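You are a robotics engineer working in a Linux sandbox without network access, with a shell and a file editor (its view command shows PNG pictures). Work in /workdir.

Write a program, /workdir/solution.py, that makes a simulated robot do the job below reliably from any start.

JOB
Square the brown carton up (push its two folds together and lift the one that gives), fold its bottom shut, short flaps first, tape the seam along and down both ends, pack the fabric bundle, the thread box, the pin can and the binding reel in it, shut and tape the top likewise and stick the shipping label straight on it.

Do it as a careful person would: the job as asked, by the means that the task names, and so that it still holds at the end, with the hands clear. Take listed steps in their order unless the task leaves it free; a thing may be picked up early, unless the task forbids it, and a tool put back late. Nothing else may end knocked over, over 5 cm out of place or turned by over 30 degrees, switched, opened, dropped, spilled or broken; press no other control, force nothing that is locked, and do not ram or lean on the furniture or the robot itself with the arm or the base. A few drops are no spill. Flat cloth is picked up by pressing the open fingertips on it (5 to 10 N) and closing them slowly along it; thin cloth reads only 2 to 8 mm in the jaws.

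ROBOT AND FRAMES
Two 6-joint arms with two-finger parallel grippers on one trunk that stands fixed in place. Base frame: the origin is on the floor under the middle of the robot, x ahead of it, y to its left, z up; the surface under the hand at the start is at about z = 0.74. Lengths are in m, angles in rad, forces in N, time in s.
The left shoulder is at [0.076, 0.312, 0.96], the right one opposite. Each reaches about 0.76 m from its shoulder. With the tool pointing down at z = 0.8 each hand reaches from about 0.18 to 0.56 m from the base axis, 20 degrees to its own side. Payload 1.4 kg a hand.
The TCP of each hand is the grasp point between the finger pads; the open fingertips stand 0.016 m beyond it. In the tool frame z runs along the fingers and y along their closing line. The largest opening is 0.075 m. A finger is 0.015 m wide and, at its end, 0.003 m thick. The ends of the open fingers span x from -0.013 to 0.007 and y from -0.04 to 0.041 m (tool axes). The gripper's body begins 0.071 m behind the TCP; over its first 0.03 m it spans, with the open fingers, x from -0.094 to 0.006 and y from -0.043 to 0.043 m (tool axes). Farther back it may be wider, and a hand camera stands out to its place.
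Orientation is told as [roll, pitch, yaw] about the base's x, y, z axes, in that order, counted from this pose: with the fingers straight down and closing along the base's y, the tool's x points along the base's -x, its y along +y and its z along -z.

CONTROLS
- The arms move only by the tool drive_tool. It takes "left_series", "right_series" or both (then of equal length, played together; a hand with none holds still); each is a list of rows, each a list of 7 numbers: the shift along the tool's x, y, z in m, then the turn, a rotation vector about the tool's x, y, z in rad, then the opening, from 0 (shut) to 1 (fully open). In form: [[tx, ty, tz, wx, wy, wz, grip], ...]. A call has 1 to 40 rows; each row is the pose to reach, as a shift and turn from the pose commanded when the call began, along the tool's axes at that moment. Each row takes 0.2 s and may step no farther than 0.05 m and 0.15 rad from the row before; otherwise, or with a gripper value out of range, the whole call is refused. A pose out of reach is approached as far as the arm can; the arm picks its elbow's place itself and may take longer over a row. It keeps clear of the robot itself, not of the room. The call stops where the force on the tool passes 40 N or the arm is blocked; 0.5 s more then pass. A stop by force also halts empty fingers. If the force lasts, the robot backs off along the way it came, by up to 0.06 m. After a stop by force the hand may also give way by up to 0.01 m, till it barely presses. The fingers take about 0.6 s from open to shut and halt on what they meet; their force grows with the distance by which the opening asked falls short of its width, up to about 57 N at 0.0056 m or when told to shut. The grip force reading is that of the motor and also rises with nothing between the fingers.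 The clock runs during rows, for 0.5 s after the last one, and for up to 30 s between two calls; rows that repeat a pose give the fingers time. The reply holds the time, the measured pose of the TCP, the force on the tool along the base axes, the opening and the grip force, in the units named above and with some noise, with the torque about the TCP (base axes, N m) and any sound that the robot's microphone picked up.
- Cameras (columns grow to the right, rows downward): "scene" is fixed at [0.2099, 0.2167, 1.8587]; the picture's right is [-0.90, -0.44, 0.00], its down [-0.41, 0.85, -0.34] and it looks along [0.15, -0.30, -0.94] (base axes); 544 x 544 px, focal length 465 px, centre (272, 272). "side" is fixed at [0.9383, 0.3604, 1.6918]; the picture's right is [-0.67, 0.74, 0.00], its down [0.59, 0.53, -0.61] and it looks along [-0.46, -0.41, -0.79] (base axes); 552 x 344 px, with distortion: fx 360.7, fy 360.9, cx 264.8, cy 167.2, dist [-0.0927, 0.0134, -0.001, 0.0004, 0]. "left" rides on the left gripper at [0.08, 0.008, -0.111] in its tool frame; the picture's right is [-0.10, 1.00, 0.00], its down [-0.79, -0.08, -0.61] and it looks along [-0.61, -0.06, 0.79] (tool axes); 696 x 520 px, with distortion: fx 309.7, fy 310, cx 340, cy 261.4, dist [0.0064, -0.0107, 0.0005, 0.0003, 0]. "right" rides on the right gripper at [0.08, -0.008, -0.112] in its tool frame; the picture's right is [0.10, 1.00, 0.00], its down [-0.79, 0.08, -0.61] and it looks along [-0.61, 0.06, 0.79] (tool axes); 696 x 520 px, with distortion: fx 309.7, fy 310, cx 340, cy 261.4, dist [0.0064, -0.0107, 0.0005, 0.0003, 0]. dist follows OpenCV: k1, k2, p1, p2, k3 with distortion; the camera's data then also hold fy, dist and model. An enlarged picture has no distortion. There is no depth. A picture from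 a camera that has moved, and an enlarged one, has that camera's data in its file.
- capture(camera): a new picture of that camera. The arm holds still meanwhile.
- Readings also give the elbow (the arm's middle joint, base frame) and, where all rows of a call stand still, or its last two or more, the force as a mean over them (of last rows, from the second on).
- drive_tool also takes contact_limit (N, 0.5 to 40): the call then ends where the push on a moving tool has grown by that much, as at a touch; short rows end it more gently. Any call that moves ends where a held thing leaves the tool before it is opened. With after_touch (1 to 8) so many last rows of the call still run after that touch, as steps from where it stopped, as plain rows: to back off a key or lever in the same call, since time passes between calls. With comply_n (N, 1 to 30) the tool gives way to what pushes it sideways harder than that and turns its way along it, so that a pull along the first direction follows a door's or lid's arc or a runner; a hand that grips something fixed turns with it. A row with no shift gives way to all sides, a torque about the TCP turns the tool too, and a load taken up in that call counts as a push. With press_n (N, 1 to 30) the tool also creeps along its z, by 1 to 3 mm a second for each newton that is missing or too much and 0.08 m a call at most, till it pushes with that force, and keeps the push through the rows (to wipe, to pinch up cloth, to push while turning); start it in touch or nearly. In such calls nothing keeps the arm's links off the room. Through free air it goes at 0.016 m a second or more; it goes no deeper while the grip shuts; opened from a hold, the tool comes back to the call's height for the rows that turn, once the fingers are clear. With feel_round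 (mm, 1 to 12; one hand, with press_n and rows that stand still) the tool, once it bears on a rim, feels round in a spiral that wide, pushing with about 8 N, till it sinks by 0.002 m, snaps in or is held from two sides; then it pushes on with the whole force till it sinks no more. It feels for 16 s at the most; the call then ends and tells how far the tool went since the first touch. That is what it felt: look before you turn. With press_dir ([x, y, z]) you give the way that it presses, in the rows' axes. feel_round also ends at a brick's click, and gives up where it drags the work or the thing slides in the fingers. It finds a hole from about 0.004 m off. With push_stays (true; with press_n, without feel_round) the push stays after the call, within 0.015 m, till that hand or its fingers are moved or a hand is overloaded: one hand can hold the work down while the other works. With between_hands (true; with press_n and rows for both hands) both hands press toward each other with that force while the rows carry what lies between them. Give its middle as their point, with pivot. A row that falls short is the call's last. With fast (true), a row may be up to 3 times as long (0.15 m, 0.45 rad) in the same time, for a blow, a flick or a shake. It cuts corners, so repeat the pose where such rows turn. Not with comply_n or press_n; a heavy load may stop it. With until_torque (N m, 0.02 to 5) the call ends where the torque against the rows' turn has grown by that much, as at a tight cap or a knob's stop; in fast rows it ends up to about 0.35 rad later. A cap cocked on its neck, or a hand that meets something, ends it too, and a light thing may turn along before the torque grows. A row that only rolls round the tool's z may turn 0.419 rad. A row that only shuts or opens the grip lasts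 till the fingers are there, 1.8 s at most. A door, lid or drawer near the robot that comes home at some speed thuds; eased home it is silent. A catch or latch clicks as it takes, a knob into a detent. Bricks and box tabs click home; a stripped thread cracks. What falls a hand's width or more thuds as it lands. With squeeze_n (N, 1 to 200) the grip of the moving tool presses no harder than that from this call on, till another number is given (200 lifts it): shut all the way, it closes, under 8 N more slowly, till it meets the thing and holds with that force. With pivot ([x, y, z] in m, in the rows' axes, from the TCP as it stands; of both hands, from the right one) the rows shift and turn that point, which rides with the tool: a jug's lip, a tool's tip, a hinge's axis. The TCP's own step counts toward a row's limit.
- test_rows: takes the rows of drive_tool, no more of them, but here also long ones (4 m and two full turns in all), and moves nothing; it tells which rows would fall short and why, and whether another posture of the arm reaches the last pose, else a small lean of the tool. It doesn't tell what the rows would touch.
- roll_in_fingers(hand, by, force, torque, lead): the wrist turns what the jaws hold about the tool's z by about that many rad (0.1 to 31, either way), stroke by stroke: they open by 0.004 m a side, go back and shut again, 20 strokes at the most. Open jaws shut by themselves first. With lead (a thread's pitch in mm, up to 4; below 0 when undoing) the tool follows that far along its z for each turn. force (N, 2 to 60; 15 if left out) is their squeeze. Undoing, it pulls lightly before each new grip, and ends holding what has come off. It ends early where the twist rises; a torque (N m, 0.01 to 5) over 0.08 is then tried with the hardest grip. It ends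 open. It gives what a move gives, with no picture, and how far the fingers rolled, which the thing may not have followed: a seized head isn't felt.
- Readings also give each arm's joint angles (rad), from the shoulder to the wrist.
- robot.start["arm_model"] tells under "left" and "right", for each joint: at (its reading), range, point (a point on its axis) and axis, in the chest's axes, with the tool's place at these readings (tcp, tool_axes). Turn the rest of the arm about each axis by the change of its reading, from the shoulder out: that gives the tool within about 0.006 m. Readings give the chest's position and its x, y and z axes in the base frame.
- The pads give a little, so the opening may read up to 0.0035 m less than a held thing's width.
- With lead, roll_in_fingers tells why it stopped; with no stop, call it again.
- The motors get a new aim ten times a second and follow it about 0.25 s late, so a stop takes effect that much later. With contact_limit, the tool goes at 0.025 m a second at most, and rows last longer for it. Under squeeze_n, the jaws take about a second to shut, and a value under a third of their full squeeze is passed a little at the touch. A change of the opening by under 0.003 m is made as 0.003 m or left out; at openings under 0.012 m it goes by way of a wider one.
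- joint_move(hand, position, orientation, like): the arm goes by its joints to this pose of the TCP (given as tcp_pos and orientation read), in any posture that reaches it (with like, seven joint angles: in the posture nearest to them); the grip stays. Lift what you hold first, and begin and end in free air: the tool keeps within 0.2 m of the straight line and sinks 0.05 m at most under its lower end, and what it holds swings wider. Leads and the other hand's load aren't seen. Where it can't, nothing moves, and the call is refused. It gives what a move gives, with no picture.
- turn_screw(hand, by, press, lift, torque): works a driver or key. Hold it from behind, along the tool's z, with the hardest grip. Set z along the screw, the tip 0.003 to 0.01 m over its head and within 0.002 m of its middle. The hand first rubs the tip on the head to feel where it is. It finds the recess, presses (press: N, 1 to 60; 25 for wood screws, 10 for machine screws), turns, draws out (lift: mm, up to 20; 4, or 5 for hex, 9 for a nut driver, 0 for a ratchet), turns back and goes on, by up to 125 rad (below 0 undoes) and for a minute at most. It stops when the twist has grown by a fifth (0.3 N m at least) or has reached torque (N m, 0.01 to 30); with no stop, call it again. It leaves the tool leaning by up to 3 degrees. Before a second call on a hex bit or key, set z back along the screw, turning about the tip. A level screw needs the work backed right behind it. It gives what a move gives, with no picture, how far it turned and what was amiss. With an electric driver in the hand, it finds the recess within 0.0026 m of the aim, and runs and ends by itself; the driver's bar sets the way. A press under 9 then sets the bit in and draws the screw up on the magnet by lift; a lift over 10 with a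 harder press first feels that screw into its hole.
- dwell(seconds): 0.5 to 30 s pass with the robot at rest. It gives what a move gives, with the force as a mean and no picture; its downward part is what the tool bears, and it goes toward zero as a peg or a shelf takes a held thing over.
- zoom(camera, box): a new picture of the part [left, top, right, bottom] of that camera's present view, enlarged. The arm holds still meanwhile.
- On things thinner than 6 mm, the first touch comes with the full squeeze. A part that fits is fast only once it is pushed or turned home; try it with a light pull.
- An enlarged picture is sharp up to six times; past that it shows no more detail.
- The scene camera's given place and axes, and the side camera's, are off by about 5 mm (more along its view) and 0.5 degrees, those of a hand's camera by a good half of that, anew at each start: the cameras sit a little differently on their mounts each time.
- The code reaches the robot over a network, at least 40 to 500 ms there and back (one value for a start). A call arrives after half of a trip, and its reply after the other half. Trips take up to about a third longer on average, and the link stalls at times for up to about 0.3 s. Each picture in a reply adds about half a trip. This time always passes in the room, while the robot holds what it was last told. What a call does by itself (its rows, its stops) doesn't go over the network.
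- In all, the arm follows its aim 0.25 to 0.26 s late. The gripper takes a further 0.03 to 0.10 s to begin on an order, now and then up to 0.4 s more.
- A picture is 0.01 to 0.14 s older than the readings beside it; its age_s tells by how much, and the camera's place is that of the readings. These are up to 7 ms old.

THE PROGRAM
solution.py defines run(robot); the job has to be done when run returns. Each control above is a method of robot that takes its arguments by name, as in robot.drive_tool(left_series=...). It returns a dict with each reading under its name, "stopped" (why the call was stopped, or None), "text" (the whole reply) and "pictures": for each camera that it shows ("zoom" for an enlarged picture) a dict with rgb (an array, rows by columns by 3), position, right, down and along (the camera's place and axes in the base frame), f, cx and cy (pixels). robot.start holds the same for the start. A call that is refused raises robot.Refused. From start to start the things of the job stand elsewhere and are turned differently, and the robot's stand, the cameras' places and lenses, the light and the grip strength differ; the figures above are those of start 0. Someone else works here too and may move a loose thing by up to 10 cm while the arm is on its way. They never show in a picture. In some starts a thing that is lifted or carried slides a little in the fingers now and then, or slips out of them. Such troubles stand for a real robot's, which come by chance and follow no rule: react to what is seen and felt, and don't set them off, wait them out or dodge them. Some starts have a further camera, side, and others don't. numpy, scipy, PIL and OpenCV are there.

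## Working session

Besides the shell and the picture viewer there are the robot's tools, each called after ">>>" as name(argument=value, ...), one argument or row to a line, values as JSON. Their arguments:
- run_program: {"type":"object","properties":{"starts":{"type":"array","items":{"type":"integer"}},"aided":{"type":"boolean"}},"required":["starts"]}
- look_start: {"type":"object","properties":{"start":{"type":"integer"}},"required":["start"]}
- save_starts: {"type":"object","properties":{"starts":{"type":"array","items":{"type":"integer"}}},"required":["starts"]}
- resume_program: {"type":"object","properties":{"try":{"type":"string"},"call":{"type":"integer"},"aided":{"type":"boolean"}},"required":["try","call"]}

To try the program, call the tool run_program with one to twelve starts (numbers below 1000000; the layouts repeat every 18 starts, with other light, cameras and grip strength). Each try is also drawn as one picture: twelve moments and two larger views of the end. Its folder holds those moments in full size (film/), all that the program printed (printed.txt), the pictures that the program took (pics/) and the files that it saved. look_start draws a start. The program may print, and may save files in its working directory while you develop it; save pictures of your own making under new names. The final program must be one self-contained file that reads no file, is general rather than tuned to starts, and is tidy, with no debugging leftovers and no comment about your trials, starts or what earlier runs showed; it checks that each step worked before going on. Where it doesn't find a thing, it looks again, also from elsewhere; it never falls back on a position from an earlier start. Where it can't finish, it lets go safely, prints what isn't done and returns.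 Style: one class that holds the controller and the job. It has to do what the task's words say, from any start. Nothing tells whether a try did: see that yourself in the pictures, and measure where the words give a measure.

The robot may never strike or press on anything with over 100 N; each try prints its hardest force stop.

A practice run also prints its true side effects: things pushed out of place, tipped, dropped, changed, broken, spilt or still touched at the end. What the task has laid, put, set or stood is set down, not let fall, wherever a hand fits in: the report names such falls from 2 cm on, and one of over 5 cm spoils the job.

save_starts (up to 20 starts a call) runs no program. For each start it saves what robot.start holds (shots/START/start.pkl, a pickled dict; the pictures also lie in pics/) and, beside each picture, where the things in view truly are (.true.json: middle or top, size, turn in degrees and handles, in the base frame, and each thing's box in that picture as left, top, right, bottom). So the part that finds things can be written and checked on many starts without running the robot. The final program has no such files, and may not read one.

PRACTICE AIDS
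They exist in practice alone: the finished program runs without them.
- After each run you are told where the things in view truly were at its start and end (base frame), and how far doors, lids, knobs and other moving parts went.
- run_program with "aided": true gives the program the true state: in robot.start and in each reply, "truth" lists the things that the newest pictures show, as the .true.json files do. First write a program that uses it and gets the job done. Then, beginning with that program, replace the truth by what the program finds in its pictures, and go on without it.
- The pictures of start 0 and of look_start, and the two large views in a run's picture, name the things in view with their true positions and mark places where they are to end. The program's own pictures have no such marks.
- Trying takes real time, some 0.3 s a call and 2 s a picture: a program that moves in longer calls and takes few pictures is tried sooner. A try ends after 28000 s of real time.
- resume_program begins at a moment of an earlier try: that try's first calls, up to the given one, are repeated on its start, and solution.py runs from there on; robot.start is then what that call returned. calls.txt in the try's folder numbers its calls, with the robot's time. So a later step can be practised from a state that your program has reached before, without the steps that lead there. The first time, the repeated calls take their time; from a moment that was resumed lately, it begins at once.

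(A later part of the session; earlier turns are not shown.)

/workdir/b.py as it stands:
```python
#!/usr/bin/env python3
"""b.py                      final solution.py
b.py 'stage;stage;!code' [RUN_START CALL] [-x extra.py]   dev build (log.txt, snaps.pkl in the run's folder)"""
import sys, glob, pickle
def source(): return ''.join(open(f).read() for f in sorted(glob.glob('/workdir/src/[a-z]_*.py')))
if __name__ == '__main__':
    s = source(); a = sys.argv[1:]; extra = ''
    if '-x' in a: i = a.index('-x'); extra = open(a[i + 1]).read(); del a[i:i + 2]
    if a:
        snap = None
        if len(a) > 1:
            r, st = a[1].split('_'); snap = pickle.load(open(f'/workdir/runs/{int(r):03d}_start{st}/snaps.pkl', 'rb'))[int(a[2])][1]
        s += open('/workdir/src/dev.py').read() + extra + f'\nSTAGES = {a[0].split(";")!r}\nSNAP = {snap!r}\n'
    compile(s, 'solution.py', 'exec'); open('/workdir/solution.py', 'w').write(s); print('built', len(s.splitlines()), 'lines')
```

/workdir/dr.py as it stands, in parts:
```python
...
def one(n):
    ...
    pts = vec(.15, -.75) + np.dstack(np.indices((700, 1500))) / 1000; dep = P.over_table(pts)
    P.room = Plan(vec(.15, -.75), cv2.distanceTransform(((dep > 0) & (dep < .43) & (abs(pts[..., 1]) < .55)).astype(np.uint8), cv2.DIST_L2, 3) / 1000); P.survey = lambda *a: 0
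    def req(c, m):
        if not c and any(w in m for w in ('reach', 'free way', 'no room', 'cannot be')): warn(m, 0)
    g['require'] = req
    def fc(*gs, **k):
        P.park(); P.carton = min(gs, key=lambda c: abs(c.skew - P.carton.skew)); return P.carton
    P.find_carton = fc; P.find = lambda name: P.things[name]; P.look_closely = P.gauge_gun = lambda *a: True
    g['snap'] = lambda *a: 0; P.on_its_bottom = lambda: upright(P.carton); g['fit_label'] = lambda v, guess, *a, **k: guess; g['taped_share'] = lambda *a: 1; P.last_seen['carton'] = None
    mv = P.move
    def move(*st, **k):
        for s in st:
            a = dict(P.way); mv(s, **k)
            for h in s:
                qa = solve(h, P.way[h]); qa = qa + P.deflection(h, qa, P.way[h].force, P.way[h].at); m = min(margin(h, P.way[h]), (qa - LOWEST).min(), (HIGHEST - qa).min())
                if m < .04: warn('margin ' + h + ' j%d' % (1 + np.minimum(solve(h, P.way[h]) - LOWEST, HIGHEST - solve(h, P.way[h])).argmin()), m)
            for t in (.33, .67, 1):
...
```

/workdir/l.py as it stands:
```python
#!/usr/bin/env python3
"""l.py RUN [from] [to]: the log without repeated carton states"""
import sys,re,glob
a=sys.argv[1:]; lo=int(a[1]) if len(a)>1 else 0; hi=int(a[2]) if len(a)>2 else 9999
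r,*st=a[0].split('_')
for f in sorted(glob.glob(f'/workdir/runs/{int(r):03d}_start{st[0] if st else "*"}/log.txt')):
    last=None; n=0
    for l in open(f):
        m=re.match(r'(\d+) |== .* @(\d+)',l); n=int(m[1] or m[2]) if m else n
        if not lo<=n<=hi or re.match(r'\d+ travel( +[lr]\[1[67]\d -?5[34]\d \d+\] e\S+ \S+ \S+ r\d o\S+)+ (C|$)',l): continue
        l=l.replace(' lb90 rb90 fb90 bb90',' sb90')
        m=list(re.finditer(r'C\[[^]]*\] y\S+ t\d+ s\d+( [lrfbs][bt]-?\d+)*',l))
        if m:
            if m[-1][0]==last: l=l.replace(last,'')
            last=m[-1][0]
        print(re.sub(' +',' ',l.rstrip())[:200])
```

```bash
cd /workdir && cat src/d_ctl.py
```

```text
def require(condition, complaint):
    if not condition:
        raise RuntimeError(complaint)


class Packer:
    """The controller of both arms, what it knows of the table, and the job."""

    def __init__(self, robot):
        self.robot = robot
        self.readings = dict(robot.start)
        self.arm_error = {hand: np.zeros(12) for hand in SIDE}
        self.lag = {hand: np.zeros(6) for hand in SIDE}
        self.load = dict.fromkeys(SIDE)  # the name of what a hand carries, and the grasp on it
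        self.way, self.sent, self.adrift = {}, {}, set()
        self.take_over()
        views = {camera: view_of(robot.start['pictures'][camera]) for camera in ('scene', *SIDE)}
        self.mount = {hand: on(inverse(self.pose(hand)), Pose(*views[hand][:2])) for hand in SIDE}
        self.whole, self.scene_error = views['scene'], np.zeros(6)
        self.sounds = ''
        self.things, self.last_seen, self.taken_from = {}, {}, {}
        self.carton = self.edge = self.room = self.zone = None
        self.bench = self.flat_spot = self.gun_spot = None

    # ------------------------------------------------------------ moving

    def call(self, control, **arguments):
        reply = getattr(self.robot, control)(**arguments)
        self.readings.update(reply)
        self.sounds += ''.join(line for line in reply.get('text', '').splitlines() if 'heard' in line)
        return reply

    def read_joints(self, hand):
        return np.delete(vec(*self.readings[hand + '_joint angles']), 2)

    def pose(self, hand):
        return truly(hand, self.read_joints(hand), self.arm_error[hand])

    def opening(self, hand):
        return self.readings[hand + '_opening']

    def take_over(self):
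        """Goes on from where the arms stand; their aims are not known exactly till they are anchored."""
        for hand in SIDE:
            q, grip = self.read_joints(hand), 0 if self.load[hand] else min(self.opening(hand) / JAWS, 1)
            self.way[hand] = Way(*self.pose(hand), grip)
            self.sent[hand] = np.append(q + self.deflection(hand, q, ZERO, ZERO), grip)
            self.adrift.add(hand)

    def deflection(self, hand, q, force, at):
        """How far the joints yield to this force and to the gun's weight."""
        pose, points, axes = chain(hand, q)
        moments = np.cross(pose.p + pose.R @ at - points, force)
        if self.load[hand] and self.load[hand][0] == GUN:
            gun = on(pose, inverse(self.load[hand][1]))
            moments += np.cross(gun.p + gun.R @ vec(.05, .01, GUN_MIDDLE) - points, Z * GUN_WEIGHT)
        return (moments * axes).sum(1) / STIFFNESS

    def midway(self, hand, goal, share, by_joints):
        """The joint angles part of the way to a waypoint, and the aim that holds them there."""
        start, error = self.way[hand], self.arm_error[hand]
        if by_joints:
            pose = forward(hand, solve(hand, start) * (1 - share) + solve(hand, goal) * share)
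        else:
            pose = between(start, goal, share)
        q = solve(hand, shifted(pose, -error[6:9] - pose.R @ error[9:]))
        force = start.force * (1 - share) + goal.force * share
        return q, q + self.deflection(hand, q, force, goal.at) - error[:6]

    def tcp(self, hand, aim):
        return on(forward(hand, aim[:6]), Pose(TIP_TO_TCP, np.eye(3)))

    def rows_needed(self, hand, aims, step):
        poses = [self.tcp(hand, aim) for aim in aims]
        widest = max(max(norm(a.p - b.p) / step, norm(rotation_vector(a.R @ b.R.T)) / min(step * 8, .14))
                     for a, b in zip(poses, poses[1:]))
        return int(widest * (len(poses) - 1)) + 1

    def move(self, *stations, step=.02, by_joints=False, **options):
        """Takes the hands through stations, each a dict with a waypoint for every hand that moves."""
        aims = {hand: [self.sent[hand]] for hand in stations[0]}
        for hand, goal in itertools.chain(*[station.items() for station in stations]):
            nearest = forward(hand, np.clip(solve(hand, goal), LOWEST, HIGHEST))
            require(norm(nearest.p - goal.p) < .015, f'a pose is out of reach of the {hand} hand')
        for station in stations:
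            count = max(self.rows_needed(hand, [self.midway(hand, goal, i / 6, by_joints)[1] for i in range(7)], step)
                        for hand, goal in station.items())
            for hand, goal in station.items():
                before, grip = self.midway(hand, goal, 0, False)[0], self.way[hand].grip
                goal = goal._replace(grip=grip) if goal.grip is None else goal
                for share in np.arange(1, count + 1) / count:
                    q, aim = self.midway(hand, goal, share, by_joints)
                    self.lag[hand] = np.clip(self.lag[hand] + 2 * (q - before), -FRICTION_LAG, FRICTION_LAG)
                    aims[hand].append(np.append(np.clip(aim + self.lag[hand], LOWEST, HIGHEST),
                                                grip + (goal.grip - grip) * share))
                    before = q
                self.way[hand] = goal
        self.play(aims, options)

    def play(self, aims, options):
        """Sends lists of joint aims, each with a grip, as rows that are short enough."""
        rows = []
        for i in range(1, len(next(iter(aims.values())))):
            parts = max(self.rows_needed(hand, aim[i - 1:i + 1], .048) for hand, aim in aims.items())
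            rows += [{hand: aim[i - 1] + (aim[i] - aim[i - 1]) * (k + 1) / parts for hand, aim in aims.items()}
                     for k in range(parts)]
        for first in range(0, len(rows), 40):
            series = {}
            for hand in aims:
                start = inverse(self.tcp(hand, self.sent[hand]))
                steps = [(on(start, self.tcp(hand, row[hand])), row[hand]) for row in rows[first:first + 40]]
                series[hand + '_series'] = [np.r_[pose.p, rotation_vector(pose.R), np.clip(aim[6], 0, 1)].tolist()
                                            for pose, aim in steps]
                self.sent[hand] = steps[-1][1]
            reply = self.call('drive_tool', **series, **options)
            self.adrift |= {hand for hand in aims if f'{hand} hand out of reach' in reply['text']}
            if stopped := reply['stopped']:
                self.take_over()
                break
        lost = [hand for hand, load in self.load.items() if load and load[0] != LABEL and self.opening(hand) < .012]
        self.load.update(dict.fromkeys(lost))
        require(not lost, 'a thing has slipped out of the jaws')
        require(not stopped, f'a move was {stopped}')

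    def go(self, hand, *ways, **options):
        self.move(*[{hand: way} for way in ways], **options)

    def both(self, *makers, **options):
        """Moves both hands through the waypoints that each maker gives for a hand."""
        self.move(*[{hand: maker(hand) for hand in SIDE} for maker in makers], **options)

    def grip(self, hands, opening, newtons=200):
        self.move({hand: self.way[hand]._replace(grip=opening) for hand in hands}, squeeze_n=newtons)

    def posts(self, *skipped):
        """Cylinders that cover the trunk and all that is on the table."""
        posts = [TRUNK]
        posts += [carried(pose, POSTS[name]) for name, pose in self.things.items() if name not in skipped]
        if self.carton and 'carton' not in skipped:
            posts.append(carton_posts(self.carton))
        return np.vstack(posts)

    def balls(self, hand, q, grip):
        """Balls that cover an arm and its load."""
        balls = arm_balls(hand, q, grip)
        if not self.load[hand]:
            return balls
        name, grasp = self.load[hand]
        return np.vstack([balls, carried(on(forward(hand, q), inverse(grasp)), BALLS[name])])

    def route(self, hand, goal, other_way):
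        """Waypoints that lead a hand by its joints to a goal without touching anything."""
        start, posts = self.way[hand], self.posts()
        grip = max(start.grip, goal.grip or 0)
        other = self.balls(OTHER[hand], solve(OTHER[hand], other_way), 1)

        def room(q):
            balls = self.balls(hand, q, grip)
            return min((balls[:, 2] - balls[:, 3]).min() - TABLE, post_gap(balls, posts),
                       ball_gap(balls, other) - .02)

        ends = [(q, room(q)) for q in (solve(hand, start), solve(hand, goal))]

        def shortfall(vias):
            knots = [ends[0][0], *[solve(hand, via) for via in vias], ends[1][0]]
            path = np.vstack([np.linspace(a, b, int(abs(b - a).max() / .1) + 3) for a, b in zip(knots, knots[1:])])
            return max(min(.03, *[free - .004 + .08 * norm(q - end) for end, free in ends]) - room(q) for q in path)

        def lifted(way, up, back):
            return eased(hand, Way(way.p + Z * up - outward(hand, way.p) * back, way.R))

        middle = Way(*forward(hand, (ends[0][0] + ends[1][0]) / 2))
        choices = [[]] + [[lifted(way, up, back) for way in ways]
                          for up, back in ((.04, 0), (.05, .05), (.1, .02), (.1, .1), (.16, .06), (.22, .1))
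                          for ways in ([goal], [start], [start, goal], [start, middle, goal])]
        tried = []
        for vias in choices:
            if not vias or margin(hand, *vias) > 0:
                tried.append((shortfall(vias), vias))
                if tried[-1][0] <= 0:
                    break
        lack, vias = min(tried, key=lambda pair: pair[0])
        require(lack < .022, f'there is no free way for the {hand} hand')
        return [*vias, goal]

    def travel(self, **goals):
        """Takes hands through free air to their goals."""
        routes = {hand: self.route(hand, goal, goals.get(OTHER[hand], self.way[OTHER[hand]]))
                  for hand, goal in goals.items()}
        self.move(*[{hand: route[min(i, len(route) - 1)] for hand, route in routes.items()}
                    for i in range(max(map(len, routes.values())))],
                  step=.03 if any(self.load[hand] for hand in goals) else .045, by_joints=True)
        for hand, goal in goals.items():
            if hand in self.adrift or norm(self.pose(hand).p - goal.p) > .012:
                self.anchor(hand)
            require(norm(self.pose(hand).p - goal.p) < .03, f'the {hand} hand is held up')

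    def anchor(self, hand):
        """Tells an arm its aim outright, since rows only add to the aim that it has."""
        tcp = self.tcp(hand, self.sent[hand])
        with contextlib.suppress(self.robot.Refused):
            self.call('joint_move', hand=hand, position=tcp.p.tolist(),
                      orientation=Rotation.from_matrix(tcp.R @ DOWN).as_euler('xyz').tolist(),
                      like=np.insert(self.sent[hand][:6], 2, 0).tolist())
            self.adrift.discard(hand)

    def park(self, *hands):
        """Takes hands out of the scene camera's view of the table."""
        away = {hand: parked(hand) for hand in hands or SIDE if norm(self.way[hand].p - parked(hand).p) > .001}
        if away:
            self.travel(**away)

    # ------------------------------------------------------------ seeing

    def zoom(self, *box):
        return self.call('zoom', camera='scene', box=[int(v) for v in box])['pictures']['zoom']

    def close_up(self, point, half):
        size = vec(*self.whole.image.shape[1::-1])
        reach = size / size.min() * min(half * self.whole.focal[0] / norm(self.whole.p - point), size.min() / 2)
        middle = np.clip(project(self.whole, point), reach, size - reach)
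        return nudged(view_of(self.zoom(*(middle - reach), *(middle + reach))), self.scene_error)

    def overview(self):
        """The scene camera's whole view, put together from its enlarged quarters."""
        rows, columns = (n // 2 for n in self.whole.image.shape[:2])
        tiles = [[self.zoom(x, y, x + columns, y + rows) for x in (0, columns)] for y in (0, rows)]
        rgb = np.vstack([np.hstack([tile['rgb'] for tile in row]) for row in tiles])
        return nudged(view_of({**tiles[0][0], 'rgb': rgb}), self.scene_error)

    def hand_view(self, hand):
        view = view_of(self.call('capture', camera=hand)['pictures'][hand])
        return view._replace(**on(self.pose(hand), self.mount[hand])._asdict())

    def unhidden(self, view):
        """The mask of the pixels that no arm hides."""
        mask = np.ones(view.image.shape[:2], np.uint8)
        for hand in SIDE:
            balls = self.balls(hand, solve(hand, self.pose(hand)), self.opening(hand) / JAWS)
            depths = (balls[:, :3] - view.p) @ view.R[:, 2]
            for pixel, depth, radius in zip(project(view, balls[:, :3]), depths, balls[:, 3]):
                if depth > .07:
                    cv2.circle(mask, tuple(map(int, pixel)), int((radius + .003) * view.focal[0] / depth) + 6, 0, -1)
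        return mask

    def over_table(self, points):
        """How far points lie behind the table's edge."""
        return points[..., 0] - self.edge[0] - self.edge[1] * points[..., 1]

    def usable(self, view):
        """The mask of the pixels in which brown card can be told from what lies behind it."""
        pixels = np.dstack(np.indices(view.image.shape[:2])[::-1]).astype(float)
        return self.unhidden(view) * (self.over_table(ground(view, pixels, TABLE)) > .008)

    def viewpoints(self, hand, target, count):
        """Poses from which a hand's camera sees a target: the highest, and others as unlike as can be."""
        posts, mount, found = self.posts(), self.mount[hand], []
        sight = mount.R @ unit(vec(0, -.25, 1))
        swing = bearing(outward(hand, target))
        for pitch, swerve, roll, distance in itertools.product(
                (0, -20, -40, -55), (-35, 0, 35), (-100, -50, 0, 50, 100), (.3, .38)):
            R = turn(Z, swing) @ turn(Y, pitch) @ turn(X, swerve) @ DOWN @ turn(Z, roll)
            way = Way(target - R @ (mount.p + sight * distance), R, 1)
            balls = hand_balls(way, 1)
            if (margin(hand, way) > .15 and (R @ sight)[2] < -.6 and way.p[0] > .27 and balls[:, 0].max() < .66
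                    and balls[:, 2].min() > TABLE + .12 and post_gap(balls, posts) > .04):
                found.append((solve(hand, way) * vec(1, 1, 1, 1.5, 2, 1), way))
        chosen = sorted(found, key=lambda pair: -place(pair[1], mount.p)[2])[:1]
        while len(chosen) < min(count, len(found)):
            chosen.append(max(found, key=lambda pair: min(norm(pair[0] - q) for q, _ in chosen)))
        return [way for _, way in sorted(chosen, key=lambda pair: pair[0][5])]

    def note(self, name, view, middle, half):
        """Looks for a thing outside the carton, and keeps its pose if it is seen."""
        if self.carton and self.carton.down == SHUT:
            outline = cv2.convexHull(np.int32(project(view, CORNERS @ panels(self.carton)).reshape(-1, 2)))
            view = view._replace(image=cv2.fillConvexPoly(view.image.copy(), outline, (0, 0, 0)))
        pose = detect(name, view, middle, half)
        if pose:
            self.things[name], self.last_seen[name] = pose, view
        return pose

    def survey(self, names):
        """Finds things anywhere on the table, if need be with a hand's camera."""
        self.park()
        view = self.overview()
        for name in [name for name in names if not self.note(name, view, *WORKTOP)]:
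            self.search(name)
        return view

    def search(self, name):
        """Looks for a thing with the hands' cameras, first where it last was."""
        for hand in sorted(SIDE, key=lambda hand: hand != HANDLER[name]):
            targets = [self.things[name].p] if name in self.things else []
            for target in targets + [vec(x, y * SIDE[hand], TABLE) for y in (.5, .3, .1) for x in (.42, .58)]:
                for way in self.viewpoints(hand, target, 1):
                    self.travel(**{hand: way})
                    if self.note(name, self.hand_view(hand), target, vec(.28, .28)):
                        return self.park()
            self.park()
        raise RuntimeError(f'the {name} is nowhere to be seen')

    def find(self, name):
        """Where a thing is now."""
        before = self.things.get(name)
        if not (before and self.note(name, self.close_up(before.p, .2), before.p, vec(.2, .2))):
            self.survey([name])
        return self.things[name]

    def look_closely(self, hand, name):
        """Corrects a thing's place by the hand's camera, and tells by how much."""
        middle = place(self.things[name], GUN_HUB if name == GUN else Z * ITEMS[name][2])
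        view, half = self.hand_view(hand), np.full(2, .042 if name == GUN else round(.4 * ITEMS[name][0], 3))
        known = plan_of(self.last_seen[name], middle, half, middle[2])
        seen, usable = (plan_of(view._replace(image=image), middle, half + .024, middle[2]).image
                        for image in (view.image, self.unhidden(view)))
        score, shift = likeness(known.image, seen, usable > 0)
        require(score > .38, f'the {name} has moved')
        self.things[name], self.last_seen[name] = shifted(self.things[name], shift), shifted(self.last_seen[name], shift)
        return norm(shift)

    def find_carton(self, *guesses, anywhere=False):
        """The carton's pose, from the guess that comes nearest to what the scene camera shows."""
        self.park()
        best = 0
        for turns, far in ((range(-12, 13, 6), .08), (range(-60, 61, 5), .2))[anywhere:]:
            view = self.last_seen['carton'] = self.close_up(guesses[0].p, .2 + far)
            tries = [changed(guess, 0, 0, yaw) for guess in guesses for yaw in turns]
            carton, fit = fit_carton(view, tries, self.usable(view), far)
            if fit > max(best, .42):
                self.carton, best = carton, fit
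            if best > .6:
                break
        require(best, 'the carton does not look as it should')
        return self.carton

    def map_table(self):
        """Finds the things, the table's edge and the flat carton."""
        view = self.survey([*ITEMS, GUN, LABEL])
        self.edge = table_edge(plan_of(view, *WORKTOP, TABLE))
        middle = (self.things[GUN].p[1] + self.things[LABEL].p[1]) / 2
        self.find_carton(on_its_side(self.edge[0] + .15, middle, 0, 2), anywhere=True)

    def map_room(self):
        """Notes how much bare table lies round each spot; the hands' cameras show the table's ends."""
        plan = plan_of(self.overview(), *WORKTOP, TABLE)
        free = clear(plan.image)
        points = plan.corner + np.dstack(np.indices(free.shape)) / 1000
        ends = {hand: vec(.5, .5 * SIDE[hand], TABLE) for hand in SIDE}
        self.travel(**{hand: self.viewpoints(hand, end, 1)[0] for hand, end in ends.items()})
        for hand, end in ends.items():
            free |= clear(plan_of(self.hand_view(hand), *WORKTOP, TABLE).image) & (norm(points - end[:2]) < .25)
        self.park()
        free, depth = free.astype(np.uint8), self.over_table(points)
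        for x, y, _, radius in self.posts(LABEL):
            cv2.circle(free, tuple(map(int, (vec(x, y) - plan.corner)[::-1] * 1000)), int(radius * 1000) + 30, 1, -1)
        free = (cv2.morphologyEx(free, cv2.MORPH_CLOSE, disc(9)) * (depth < .03) | free) * (depth > 0) * (depth < .45)
        self.room = Plan(plan.corner, cv2.distanceTransform(free, cv2.DIST_L2, 3) / 1000)

    def sighting(self, view, reaches):
        """The flat carton's outline in a view whose pose is only roughly known, or None."""
        def shape(x):
            return blocks_on(on(view, inverse(nudged(view, x))), blocks)

        blocks = panels(self.carton)
        usable = cv2.morphologyEx(bare(view.image).astype(np.uint8), cv2.MORPH_DILATE, disc(5))
        x, match = fit_outline(view, shape, vec(.02, .02, .02, .08, .08, .08), *card_edges(view), usable, reaches)
        good = abs(misses(view, edge_points(shape(x)), match)) < 1.5
        sound = good.sum() > max(40, .7 * len(good)) and norm(x[:3]) < .05 and norm(x[3:]) < .2
        return [part[good] for part in match] if sound else None

    def calibrate(self):
        """Finds the joints' offsets and the cameras' errors from views of the flat carton."""
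        sights = []
        for hand in SIDE:
            for way in self.viewpoints(hand, self.carton.p, 8):
                self.travel(**{hand: way})
                sights.append((hand, self.read_joints(hand), self.hand_view(hand)))
            self.park()
        before = self.carton
        require(norm(self.find_carton(before).p - before.p) < .003, 'the carton has moved')
        sights = [(*sight, self.sighting(sight[2], (36, 24, 14, 7, 3, 3))) for sight in sights]
        sights = [sight for sight in sights if sight[3]]
        scene = self.close_up(self.carton.p, .25)
        scene_match = self.sighting(scene, (6, 3, 3))
        require(scene_match and all(sum(s[0] == hand for s in sights) > 3 for hand in SIDE),
                'the cameras do not show the flat carton well')
        lens = vec(.002, .002, .004, .005, .005, .005)
        arm = np.r_[np.radians([.7, 1, 1.2, 2, 1.7, 3]), [.005] * 3, [.004] * 3, lens]
        spread = np.r_[.1, .1, 20, lens * 2, arm, arm]
        own = {hand: [view._replace(**self.mount[hand]._asdict()) for h, _, view, _ in sights if h == hand]
               for hand in SIDE}
        tips = {hand: fingertips(views, project(views[0], OPEN_TIPS)) for hand, views in own.items()}

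        def errors(x):
            arms = dict(zip(SIDE, np.split(x[9:], 2)))
            points = edge_points(panels(changed(self.carton, *x[:3])))
            pixels = [misses(nudged(scene, x[3:9]), points, scene_match) / 3]
            cameras = {hand: nudged(own[hand][0], arms[hand][12:]) for hand in SIDE}
            pixels += [misses(on(truly(hand, q, arms[hand]), cameras[hand]), points, match) / 3
                       for hand, q, _, match in sights]
            pixels += [(project(cameras[hand], OPEN_TIPS) - tips[hand]).ravel() for hand in SIDE]
            return np.r_[np.concatenate(pixels), x / spread]

        x = least_squares(errors, np.zeros(len(spread)), x_scale=spread, max_nfev=20).x
        self.scene_error = x[3:9]
        for hand, error in zip(SIDE, np.split(x[9:], 2)):
            self.arm_error[hand], self.mount[hand] = error[:12], nudged(self.mount[hand], error[12:])
```

```bash
cd /workdir && export OMP_NUM_THREADS=1 && sed -i "s/P.on_its_bottom = lambda: upright(P.carton);/P.on_its_bottom = lambda: upright(fc(P.carton));/" dr.py && Q=-q python3 dr.py '!job(self,"make_room")' 2 5 && python3 b.py '!job(self)'
```

```text
2: 1075s end_tape/roll arms 0.018
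5: 1025s end_tape/roll arms 0.018
built 1957 lines
```

>>> run_program(
  starts=[20,38,23,28,48,51],
  aided=true,
)

```text
start 20: the program ran to its end; ended at 1143 s after 398 calls; force stops 0; side effects: none; picture: runs/084_start20/film.png
truly, at the start (base frame, m): brown carton middle [0.49, 0.083, 0.742], turned -75.0 degrees; fabric bundle middle [0.476, 0.303, 0.756], turned 105.0 degrees; brown carton inside top [0.454, 0.073, 0.821], turned -75.0 degrees; thread box middle [0.567, 0.275, 0.755], turned -106.0 degrees; pin can middle [0.44, -0.234, 0.753], turned -104.0 degrees; binding reel middle [0.41, -0.359, 0.757], turned -60.0 degrees; shipping label middle [0.651, 0.254, 0.815], turned -96.0 degrees; brown carton back bottom flap middle [0.451, -0.09, 0.751], turned to 0.0 degrees (shut 90.0, open 0.0); brown carton front bottom flap middle [0.41, 0.061, 0.742], turned to 0.0 degrees (shut 90.0, open 0.0); brown carton right bottom flap middle [0.461, -0.112, 0.744], turned to -0.0 degrees (shut 90.0, open 0.0); brown carton left bottom flap middle [0.408, 0.084, 0.748], turned to 0.0 degrees (shut 90.0, open 0.0); brown carton back wall middle [0.532, -0.068, 0.751], turned to 178.0 degrees (shut 90.0, open 0.0); brown carton left wall middle [0.484, 0.105, 0.748], turned to 2.0 degrees (shut 90.0, open 0.0); brown carton back top flap middle [0.612, -0.046, 0.751], turned to 0.0 degrees (shut 90.0, open 0.0); brown carton left top flap middle [0.561, 0.126, 0.748], turned to 0.0 degrees (shut 90.0, open 0.0); brown carton front top flap middle [0.571, 0.105, 0.742], turned to 0.0 degrees (shut 90.0, open 0.0)
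truly, at the end (base frame, m): brown carton middle [0.527, 0.004, 0.785], turned -70.0 degrees; fabric bundle middle [0.474, 0.024, 0.763], turned -72.0 degrees; brown carton inside top [0.453, -0.024, 0.748], turned -70.0 degrees; thread box middle [0.414, 0.006, 0.762], turned 110.0 degrees; pin can middle [0.514, -0.068, 0.76], turned 52.0 degrees; binding reel middle [0.453, -0.075, 0.764], turned 51.0 degrees; shipping label middle [0.413, -0.035, 0.831], turned -160.0 degrees; red tape gun middle [0.478, -0.475, 0.769], turned -111.0 degrees
truly, parts that move: brown carton back bottom flap turns from 90 (shut) to 0 (open) degrees: 0 at the start, -7.3 to 90.3 on the way, 90 at the end; brown carton front bottom flap turns from 90 (shut) to 0 (open) degrees: 0 at the start, -5.4 to 90.3 on the way, 90 at the end; brown carton right bottom flap turns from 90 (shut) to 0 (open) degrees: -0 at the start, -0.6 to 143.9 on the way, 89.7 at the end; brown carton left bottom flap turns from 90 (shut) to 0 (open) degrees: 0 at the start, -0.1 to 138 on the way, 89.7 at the end; brown carton back wall turns from 90 (shut) to 0 (open) degrees: 178 at the start, 45 to 178 on the way, 90.3 at the end; brown carton left wall turns from 90 (shut) to 0 (open) degrees: 2 at the start, 2 to 135 on the way, 89.7 at the end; brown carton back top flap turns from 90 (shut) to 0 (open) degrees: 0 at the start, -6.5 to 90.3 on the way, 90.2 at the end; brown carton left top flap turns from 90 (shut) to 0 (open) degrees: 0 at the start, -2.5 to 121.7 on the way, 89.9 at the end

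start 38: the program ran to its end; ended at 973 s after 403 calls; force stops 0; side effects: none; picture: runs/084_start38/film.png
truly, at the start (base frame, m): brown carton middle [0.49, 0.083, 0.742], turned -75.0 degrees; fabric bundle middle [0.476, 0.303, 0.756], turned 105.0 degrees; brown carton inside top [0.454, 0.073, 0.821], turned -75.0 degrees; thread box middle [0.567, 0.275, 0.755], turned -106.0 degrees; pin can middle [0.44, -0.234, 0.753], turned -104.0 degrees; binding reel middle [0.41, -0.359, 0.757], turned -60.0 degrees; shipping label middle [0.651, 0.254, 0.815], turned -96.0 degrees; brown carton back bottom flap middle [0.451, -0.09, 0.751], turned to 0.0 degrees (shut 90.0, open 0.0); brown carton right bottom flap middle [0.461, -0.112, 0.744], turned to -0.0 degrees (shut 90.0, open 0.0); brown carton front bottom flap middle [0.41, 0.061, 0.742], turned to 0.0 degrees (shut 90.0, open 0.0); brown carton left bottom flap middle [0.408, 0.084, 0.748], turned to 0.0 degrees (shut 90.0, open 0.0); brown carton back wall middle [0.532, -0.068, 0.751], turned to 178.0 degrees (shut 90.0, open 0.0); brown carton left wall middle [0.484, 0.105, 0.748], turned to 2.0 degrees (shut 90.0, open 0.0); brown carton back top flap middle [0.612, -0.046, 0.751], turned to 0.0 degrees (shut 90.0, open 0.0); brown carton front top flap middle [0.571, 0.105, 0.742], turned to 0.0 degrees (shut 90.0, open 0.0); brown carton left top flap middle [0.561, 0.126, 0.748], turned to 0.0 degrees (shut 90.0, open 0.0)
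truly, at the end (base frame, m): brown carton middle [0.524, -0.002, 0.785], turned -67.0 degrees; fabric bundle middle [0.471, 0.016, 0.763], turned -70.0 degrees; brown carton inside top [0.451, -0.033, 0.748], turned -67.0 degrees; thread box middle [0.413, -0.007, 0.762], turned 115.0 degrees; pin can middle [0.512, -0.075, 0.76], turned -17.0 degrees; binding reel middle [0.453, -0.085, 0.764], turned 53.0 degrees; shipping label middle [0.413, -0.051, 0.831], turned -157.0 degrees; red tape gun middle [0.482, -0.475, 0.769], turned -110.0 degrees
truly, parts that move: brown carton back bottom flap turns from 90 (shut) to 0 (open) degrees: 0 at the start, -7.2 to 90.3 on the way, 90 at the end; brown carton right bottom flap turns from 90 (shut) to 0 (open) degrees: -0 at the start, -0 to 139.8 on the way, 89.8 at the end; brown carton front bottom flap turns from 90 (shut) to 0 (open) degrees: 0 at the start, -2.7 to 90.3 on the way, 90 at the end; brown carton left bottom flap turns from 90 (shut) to 0 (open) degrees: 0 at the start, 0 to 138 on the way, 89.7 at the end; brown carton back wall turns from 90 (shut) to 0 (open) degrees: 178 at the start, 45 to 178 on the way, 90.2 at the end; brown carton left wall turns from 90 (shut) to 0 (open) degrees: 2 at the start, 2 to 135 on the way, 89.8 at the end; brown carton back top flap turns from 90 (shut) to 0 (open) degrees: 0 at the start, -6.6 to 90.3 on the way, 90.2 at the end; brown carton front top flap turns from 90 (shut) to 0 (open) degrees: 0 at the start, -14.1 to 90.3 on the way, 90.2 at the end

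start 23: the program ran to its end; ended at 1004 s after 396 calls; force stops 0; side effects: none; picture: runs/084_start23/film.png
truly, at the start (base frame, m): brown carton middle [0.499, 0.164, 0.742], turned -90.0 degrees; fabric bundle middle [0.415, 0.359, 0.756], turned 75.0 degrees; brown carton inside top [0.462, 0.164, 0.821], turned -90.0 degrees; thread box middle [0.518, 0.42, 0.755], turned -93.0 degrees; pin can middle [0.438, -0.167, 0.753], turned -144.0 degrees; binding reel middle [0.44, -0.312, 0.757], turned 58.0 degrees; shipping label middle [0.635, 0.4, 0.815], turned -76.0 degrees; brown carton back bottom flap middle [0.417, 0.008, 0.751], turned to 0.0 degrees (shut 90.0, open 0.0); brown carton right bottom flap middle [0.421, -0.016, 0.744], turned to -0.0 degrees (shut 90.0, open 0.0); brown carton back wall middle [0.5, 0.008, 0.751], turned to 178.0 degrees (shut 90.0, open 0.0); brown carton front bottom flap middle [0.416, 0.164, 0.742], turned to 0.0 degrees (shut 90.0, open 0.0); brown carton left bottom flap middle [0.42, 0.187, 0.748], turned to 0.0 degrees (shut 90.0, open 0.0); brown carton back top flap middle [0.584, 0.009, 0.751], turned to 0.0 degrees (shut 90.0, open 0.0); brown carton left wall middle [0.499, 0.188, 0.748], turned to 2.0 degrees (shut 90.0, open 0.0); brown carton front top flap middle [0.583, 0.165, 0.742], turned to 0.0 degrees (shut 90.0, open 0.0); brown carton left top flap middle [0.578, 0.188, 0.748], turned to 0.0 degrees (shut 90.0, open 0.0)
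truly, at the end (base frame, m): brown carton middle [0.517, -0.002, 0.785], turned -67.0 degrees; fabric bundle middle [0.466, 0.016, 0.763], turned -67.0 degrees; brown carton inside top [0.443, -0.033, 0.748], turned -67.0 degrees; thread box middle [0.408, -0.004, 0.762], turned 112.0 degrees; pin can middle [0.504, -0.075, 0.76], turned -165.0 degrees; binding reel middle [0.445, -0.085, 0.764], turned 112.0 degrees; shipping label middle [0.404, -0.045, 0.831], turned -158.0 degrees
truly, parts that move: brown carton back bottom flap turns from 90 (shut) to 0 (open) degrees: 0 at the start, -8 to 90.3 on the way, 90 at the end; brown carton right bottom flap turns from 90 (shut) to 0 (open) degrees: -0 at the start, -0.1 to 146.8 on the way, 89.8 at the end; brown carton back wall turns from 90 (shut) to 0 (open) degrees: 178 at the start, 45 to 178 on the way, 90.6 at the end; brown carton front bottom flap turns from 90 (shut) to 0 (open) degrees: 0 at the start, -1.5 to 90.3 on the way, 90 at the end; brown carton left bottom flap turns from 90 (shut) to 0 (open) degrees: 0 at the start, 0 to 147.4 on the way, 89.7 at the end; brown carton back top flap turns from 90 (shut) to 0 (open) degrees: 0 at the start, -6.7 to 90.3 on the way, 90.2 at the end; brown carton left wall turns from 90 (shut) to 0 (open) degrees: 2 at the start, 2 to 135 on the way, 89.4 at the end; brown carton front top flap turns from 90 (shut) to 0 (open) degrees: 0 at the start, -14.5 to 90.3 on the way, 90.1 at the end

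start 28: the program ran to its end; ended at 1031 s after 426 calls; force stops 0; side effects: none; picture: runs/084_start28/film.png
truly, at the start (base frame, m): brown carton middle [0.516, 0.256, 0.742], turned -86.0 degrees; fabric bundle middle [0.41, 0.45, 0.756], turned -82.0 degrees; brown carton inside top [0.478, 0.254, 0.821], turned -86.0 degrees; thread box middle [0.5, 0.453, 0.755], turned -92.0 degrees; pin can middle [0.399, -0.073, 0.753], turned 116.0 degrees; binding reel middle [0.435, -0.223, 0.757], turned -34.0 degrees; shipping label middle [0.591, 0.464, 0.815], turned -86.0 degrees; brown carton left bottom flap middle [0.435, 0.275, 0.748], turned to 0.0 degrees (shut 90.0, open 0.0); brown carton back bottom flap middle [0.443, 0.096, 0.751], turned to 0.0 degrees (shut 90.0, open 0.0); brown carton right bottom flap middle [0.448, 0.072, 0.744], turned to -0.0 degrees (shut 90.0, open 0.0); brown carton front bottom flap middle [0.433, 0.251, 0.742], turned to 0.0 degrees (shut 90.0, open 0.0); brown carton left wall middle [0.514, 0.28, 0.748], turned to 2.0 degrees (shut 90.0, open 0.0); brown carton back wall middle [0.526, 0.101, 0.751], turned to 178.0 degrees (shut 90.0, open 0.0); brown carton right wall middle [0.528, 0.077, 0.744], turned to 2.0 degrees (shut 90.0, open 0.0); label feeder middle [0.616, 0.465, 0.777], turned -86.0 degrees; brown carton left top flap middle [0.594, 0.285, 0.748], turned to 0.0 degrees (shut 90.0, open 0.0)
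truly, at the end (base frame, m): brown carton middle [0.533, 0.005, 0.785], turned -65.0 degrees; fabric bundle middle [0.48, 0.021, 0.763], turned 112.0 degrees; brown carton inside top [0.46, -0.028, 0.748], turned -65.0 degrees; thread box middle [0.424, -0.003, 0.762], turned 116.0 degrees; pin can middle [0.526, -0.065, 0.76], turned 67.0 degrees; binding reel middle [0.467, -0.077, 0.764], turned 14.0 degrees; shipping label middle [0.426, -0.047, 0.831], turned -156.0 degrees
truly, parts that move: brown carton left bottom flap turns from 90 (shut) to 0 (open) degrees: 0 at the start, -0.4 to 146.7 on the way, 89.7 at the end; brown carton back bottom flap turns from 90 (shut) to 0 (open) degrees: 0 at the start, -7.6 to 90.3 on the way, 90 at the end; brown carton right bottom flap turns from 90 (shut) to 0 (open) degrees: -0 at the start, -0.2 to 142.5 on the way, 89.7 at the end; brown carton front bottom flap turns from 90 (shut) to 0 (open) degrees: 0 at the start, -4.1 to 90.3 on the way, 90 at the end; brown carton left wall turns from 90 (shut) to 0 (open) degrees: 2 at the start, 2 to 135 on the way, 89.7 at the end; brown carton back wall turns from 90 (shut) to 0 (open) degrees: 178 at the start, 45 to 178 on the way, 90.3 at the end; brown carton right wall turns from 90 (shut) to 0 (open) degrees: 2 at the start, 2 to 135 on the way, 89.7 at the end; brown carton left top flap turns from 90 (shut) to 0 (open) degrees: 0 at the start, -1.6 to 123.6 on the way, 89.9 at the end

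start 48: the program ran to its end; ended at 986 s after 392 calls; force stops 0; side effects: none; picture: runs/084_start48/film.png
truly, at the start (base frame, m): fabric bundle middle [0.444, 0.317, 0.756], turned -88.0 degrees; brown carton inside top [0.491, 0.115, 0.821], turned -92.0 degrees; thread box middle [0.534, 0.31, 0.755], turned -98.0 degrees; pin can middle [0.394, -0.249, 0.753], turned -139.0 degrees; binding reel middle [0.389, -0.336, 0.757], turned 57.0 degrees; shipping label middle [0.625, 0.311, 0.815], turned -92.0 degrees; brown carton left bottom flap middle [0.45, 0.14, 0.748], turned to 0.0 degrees (shut 90.0, open 0.0); brown carton front bottom flap middle [0.445, 0.117, 0.742], turned to 0.0 degrees (shut 90.0, open 0.0); brown carton back bottom flap middle [0.439, -0.039, 0.751], turned to 0.0 degrees (shut 90.0, open 0.0); brown carton right bottom flap middle [0.442, -0.063, 0.744], turned to -0.0 degrees (shut 90.0, open 0.0); brown carton left wall middle [0.53, 0.137, 0.748], turned to 2.0 degrees (shut 90.0, open 0.0); brown carton back wall middle [0.522, -0.043, 0.751], turned to 178.0 degrees (shut 90.0, open 0.0); brown carton left top flap middle [0.609, 0.133, 0.748], turned to 0.0 degrees (shut 90.0, open 0.0); brown carton front top flap middle [0.612, 0.11, 0.742], turned to 0.0 degrees (shut 90.0, open 0.0); label feeder middle [0.651, 0.31, 0.777], turned -92.0 degrees; brown carton back top flap middle [0.605, -0.046, 0.751], turned to 0.0 degrees (shut 90.0, open 0.0)
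truly, at the end (base frame, m): brown carton middle [0.52, 0.012, 0.785], turned -65.0 degrees; fabric bundle middle [0.465, 0.031, 0.763], turned 113.0 degrees; brown carton inside top [0.447, -0.021, 0.748], turned -65.0 degrees; thread box middle [0.405, 0.01, 0.762], turned -68.0 degrees; pin can middle [0.512, -0.06, 0.76], turned 64.0 degrees; binding reel middle [0.45, -0.073, 0.764], turned 49.0 degrees; shipping label middle [0.409, -0.03, 0.831], turned -155.0 degrees; red tape gun middle [0.475, -0.458, 0.769], turned -109.0 degrees
truly, parts that move: brown carton left bottom flap turns from 90 (shut) to 0 (open) degrees: 0 at the start, 0 to 144.3 on the way, 89.7 at the end; brown carton front bottom flap turns from 90 (shut) to 0 (open) degrees: 0 at the start, -6.3 to 90.3 on the way, 90 at the end; brown carton back bottom flap turns from 90 (shut) to 0 (open) degrees: 0 at the start, -7.4 to 90.3 on the way, 90 at the end; brown carton right bottom flap turns from 90 (shut) to 0 (open) degrees: -0 at the start, -0.8 to 146.9 on the way, 89.8 at the end; brown carton left wall turns from 90 (shut) to 0 (open) degrees: 2 at the start, 2 to 135 on the way, 89.7 at the end; brown carton back wall turns from 90 (shut) to 0 (open) degrees: 178 at the start, 45 to 178 on the way, 90.3 at the end; brown carton left top flap turns from 90 (shut) to 0 (open) degrees: 0 at the start, -1.3 to 123.6 on the way, 89.9 at the end; brown carton front top flap turns from 90 (shut) to 0 (open) degrees: 0 at the start, -15 to 90.3 on the way, 90.2 at the end

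start 51: the program ran to its end; ended at 976 s after 389 calls; force stops 0; side effects: none; picture: runs/084_start51/film.png
truly, at the start (base frame, m): brown carton middle [0.459, -0.006, 0.742], turned -102.0 degrees; fabric bundle middle [0.628, 0.018, 0.756], turned 80.0 degrees; brown carton inside top [0.422, 0.002, 0.821], turned -102.0 degrees; thread box middle [0.497, 0.188, 0.755], turned -108.0 degrees; pin can middle [0.3, -0.307, 0.753], turned -102.0 degrees; binding reel middle [0.244, -0.455, 0.757], turned 177.0 degrees; shipping label middle [0.587, 0.174, 0.815], turned -102.0 degrees; brown carton back bottom flap middle [0.345, -0.141, 0.751], turned to 0.0 degrees (shut 90.0, open 0.0); brown carton back wall middle [0.427, -0.158, 0.751], turned to 178.0 degrees (shut 90.0, open 0.0); brown carton back top flap middle [0.508, -0.175, 0.751], turned to 0.0 degrees (shut 90.0, open 0.0); brown carton front bottom flap middle [0.378, 0.012, 0.742], turned to 0.0 degrees (shut 90.0, open 0.0); brown carton left bottom flap middle [0.386, 0.034, 0.748], turned to 0.0 degrees (shut 90.0, open 0.0); brown carton left wall middle [0.464, 0.018, 0.748], turned to 2.0 degrees (shut 90.0, open 0.0); brown carton front top flap middle [0.541, -0.023, 0.742], turned to 0.0 degrees (shut 90.0, open 0.0); brown carton left top flap middle [0.542, 0.001, 0.748], turned to 0.0 degrees (shut 90.0, open 0.0); red tape gun middle [0.508, -0.398, 0.769], turned -2.0 degrees
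truly, at the end (base frame, m): brown carton middle [0.534, -0.073, 0.785], turned -67.0 degrees; fabric bundle middle [0.487, -0.055, 0.763], turned -66.0 degrees; brown carton inside top [0.46, -0.104, 0.748], turned -67.0 degrees; thread box middle [0.426, -0.072, 0.762], turned 111.0 degrees; pin can middle [0.52, -0.144, 0.76], turned -115.0 degrees; binding reel middle [0.462, -0.153, 0.764], turned -131.0 degrees; shipping label middle [0.425, -0.121, 0.831], turned -157.0 degrees; red tape gun middle [0.323, -0.519, 0.769], turned -119.0 degrees
truly, parts that move: brown carton back bottom flap turns from 90 (shut) to 0 (open) degrees: 0 at the start, -7.8 to 90.3 on the way, 90 at the end; brown carton back wall turns from 90 (shut) to 0 (open) degrees: 178 at the start, 45 to 178 on the way, 90.2 at the end; brown carton back top flap turns from 90 (shut) to 0 (open) degrees: 0 at the start, -6.5 to 90.3 on the way, 90.2 at the end; brown carton front bottom flap turns from 90 (shut) to 0 (open) degrees: 0 at the start, -4.8 to 90.3 on the way, 90 at the end; brown carton left bottom flap turns from 90 (shut) to 0 (open) degrees: 0 at the start, 0 to 142 on the way, 89.7 at the end; brown carton left wall turns from 90 (shut) to 0 (open) degrees: 2 at the start, 2 to 135 on the way, 89.8 at the end; brown carton front top flap turns from 90 (shut) to 0 (open) degrees: 0 at the start, -12.9 to 90.3 on the way, 90.2 at the end; brown carton left top flap turns from 90 (shut) to 0 (open) degrees: 0 at the start, -1.2 to 121.3 on the way, 89.9 at the end
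erect 124 a pose is out of reach of the right hand
```

```bash
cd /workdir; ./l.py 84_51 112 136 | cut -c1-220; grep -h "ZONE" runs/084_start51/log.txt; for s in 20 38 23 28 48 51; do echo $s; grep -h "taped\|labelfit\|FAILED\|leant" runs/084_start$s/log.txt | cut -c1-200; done
```

```text
112 push l[446 59 814] e[0 5 -10] r1 o38.0 r[454 -287 741] e[-1 9 1] r2 o0.0 C[454 -120 782] y2 t12 s2
113 push l[447 53 843] e[0 8 -12] r2 o38.0 r[454 -288 741] e[-1 8 1] r2 o0.0 C[454 -122 796] y2 t16 s2
114 push l[448 -41 923] e[1 -73 39] r16 o38.1 r[453 -287 741] e[-1 9 1] r2 o0.0 C[454 -172 839] y5 t64 s67
115 open_carton l[453 -171 938] e[2 -8 -3] r1 o38.1 r[451 -294 742] e[-4 7 2] r2 o0.0 C[454 -240 843] y-4 t104 s104
116 open_carton l[447 46 847] e[0 1 4] r1 o38.0 r[451 -295 741] e[-3 6 1] r2 o0.0 C[456 -130 798] y0 t32 s32
117 open_carton l[447 69 883] e[0 -1 0] r0 o38.0 r[456 -324 779] e[1 2 -1] r1 o0.0 C[456 -98 787] y0 t0 s34
119 SEEN C[451 -94 787] y0.1 s33.7 up(0, 0, 0, 0) fit 0.76 true 0s
== erect @119
120 travel r[314 -132 840] e[-1 1 -8] r3 o53.0
121 stand_up r[371 -107 826] e[0 1 0] r0 o53.0
122 grip r[372 -107 828] e[1 1 2] r0 o2.7 C[450 -90 784] y-2 t12 s13 bb-8
123 stand_up r[494 -107 956] e[2 0 4] r1 o2.6 C[448 -110 871] y0 t84 s44
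124 grip r[493 -106 955] e[2 1 3] r1 o48.5 C[450 -114 862] y1 t90 s43
FAILED RuntimeError('a pose is out of reach of the right hand')
125 let_go r[494 -106 955] e[0 0 0] r0 o63.5
126 let_go r[488 -127 1005] e[0 2 -5] r0 o63.5
128 SEEN C[444 -107 862] y1.6 s42.9 up(0, 0, 0, 0) fit 0.75 true 0s
== erect @128
== square @128
129 travel l[431 5 996] e[-2 0 -2] r1 o45.0 r[434 -197 999] e[-2 3 0] r0 o44.5
130 square l[433 5 932] e[0 -1 3] r1 o44.9 r[436 -199 925] e[-1 1 -3] r0 o44.5 C[448 -114 862] y1 t90 s44
131 grip l[433 1 933] e[0 -4 4] r1 o2.6 r[435 -200 925] e[-1 0 -4] r1 o2.6 C[448 -114 863] y2 t90 s42
132 square l[396 -10 932] e[-19 0 -1] r5 o2.6 r[434 -217 933] e[16 -3 -1] r5 o2.7 C[431 -107 867] y12 t87 s135
133 square l[442 4 933] e[0 1 5] r0 o2.6 r[441 -204 930] e[0 -1 2] r0 o2.6 C[460 -106 865] y2 t90 s88
134 grip l[442 3 933] e[1 0 5] r0 o37.6 r[440 -203 929] e[-1 0 1] r0 o37.6 C[457 -108 862] y3 t90 s86
135 square l[443 4 995] e[2 1 -3] r0 o37.6 r[442 -204 999] e[1 -1 0] r0 o37.6
  ZONE flat [450 -100] bench [455 -100] edge [0.287 0.21 ]
20
208   taped 1.00
228   taped 0.00
365   taped 1.00
380   labelfit ('[644 259 819]', '[-5 0 4]', 0.4) true [651 254 815] y-96.0 z[814 816]
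385   labelfit ('[434 -56 893]', '[7 5 0]', 0.2) true [427 -50 881] y-159.0 z[850 911]
398   labelfit ('[417 -32 832]', '[-3 -3 0]', -0.4) true [413 -35 831] y-160.0 z[831 831]
38
207   taped 1.00
221   taped 0.00
374   taped 1.00
384   labelfit ('[644 259 817]', '[-5 2 2]', 0.3) true [651 254 815] y-96.0 z[814 816]
389   labelfit ('[431 -64 894]', '[3 1 0]', 0.0) true [426 -61 882] y-156.0 z[851 912]
403   labelfit ('[416 -49 832]', '[1 -4 0]', -0.2) true [413 -51 831] y-157.0 z[831 831]
23
202   taped 1.00
221   taped 0.00
368   taped 1.00
378   labelfit ('[634 404 820]', '[-4 0 5]', 0.2) true [635 400 815] y-76.0 z[814 816]
383   labelfit ('[439 -68 890]', '[12 7 0]', 1.0) true [422 -61 881] y-156.0 z[851 910]
396   labelfit ('[416 -40 832]', '[-6 -3 0]', -0.6) true [404 -45 831] y-158.0 z[831 831]
28
221   taped 1.00
241   taped 0.00
397   taped 1.00
407   labelfit ('[581 458 822]', '[-3 -1 7]', -0.5) true [591 464 815] y-86.0 z[814 816]
412   labelfit ('[433 -62 895]', '[3 5 0]', 1.2) true [436 -54 876] y-154.0 z[844 908]
426   labelfit ('[421 -49 832]', '[3 -2 0]', -0.3) true [426 -47 831] y-156.0 z[831 831]
48
213   taped 1.00
233   taped 0.00
364   taped 1.00
373   labelfit ('[623 310 816]', '[-7 -1 1]', 0.3) true [625 311 815] y-92.0 z[814 816]
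378   labelfit ('[438 -63 891]', '[14 5 0]', 0.6) true [426 -53 884] y-154.0 z[855 913]
392   labelfit ('[416 -28 832]', '[-9 -1 0]', 0.0) true [409 -30 831] y-155.0 z[831 831]
51
FAILED RuntimeError('a pose is out of reach of the right hand')
209   taped 1.00
229   taped 0.00
360   taped 1.00
370   labelfit ('[571 179 814]', '[-10 0 -1]', 0.9) true [587 174 815] y-102.0 z[814 816]
375   labelfit ('[431 -133 895]', '[3 2 0]', -1.0) true [432 -131 883] y-157.0 z[851 915]
389   labelfit ('[420 -116 832]', '[0 -2 0]', -0.1) true [425 -121 831] y-157.0 z[831 831]
```

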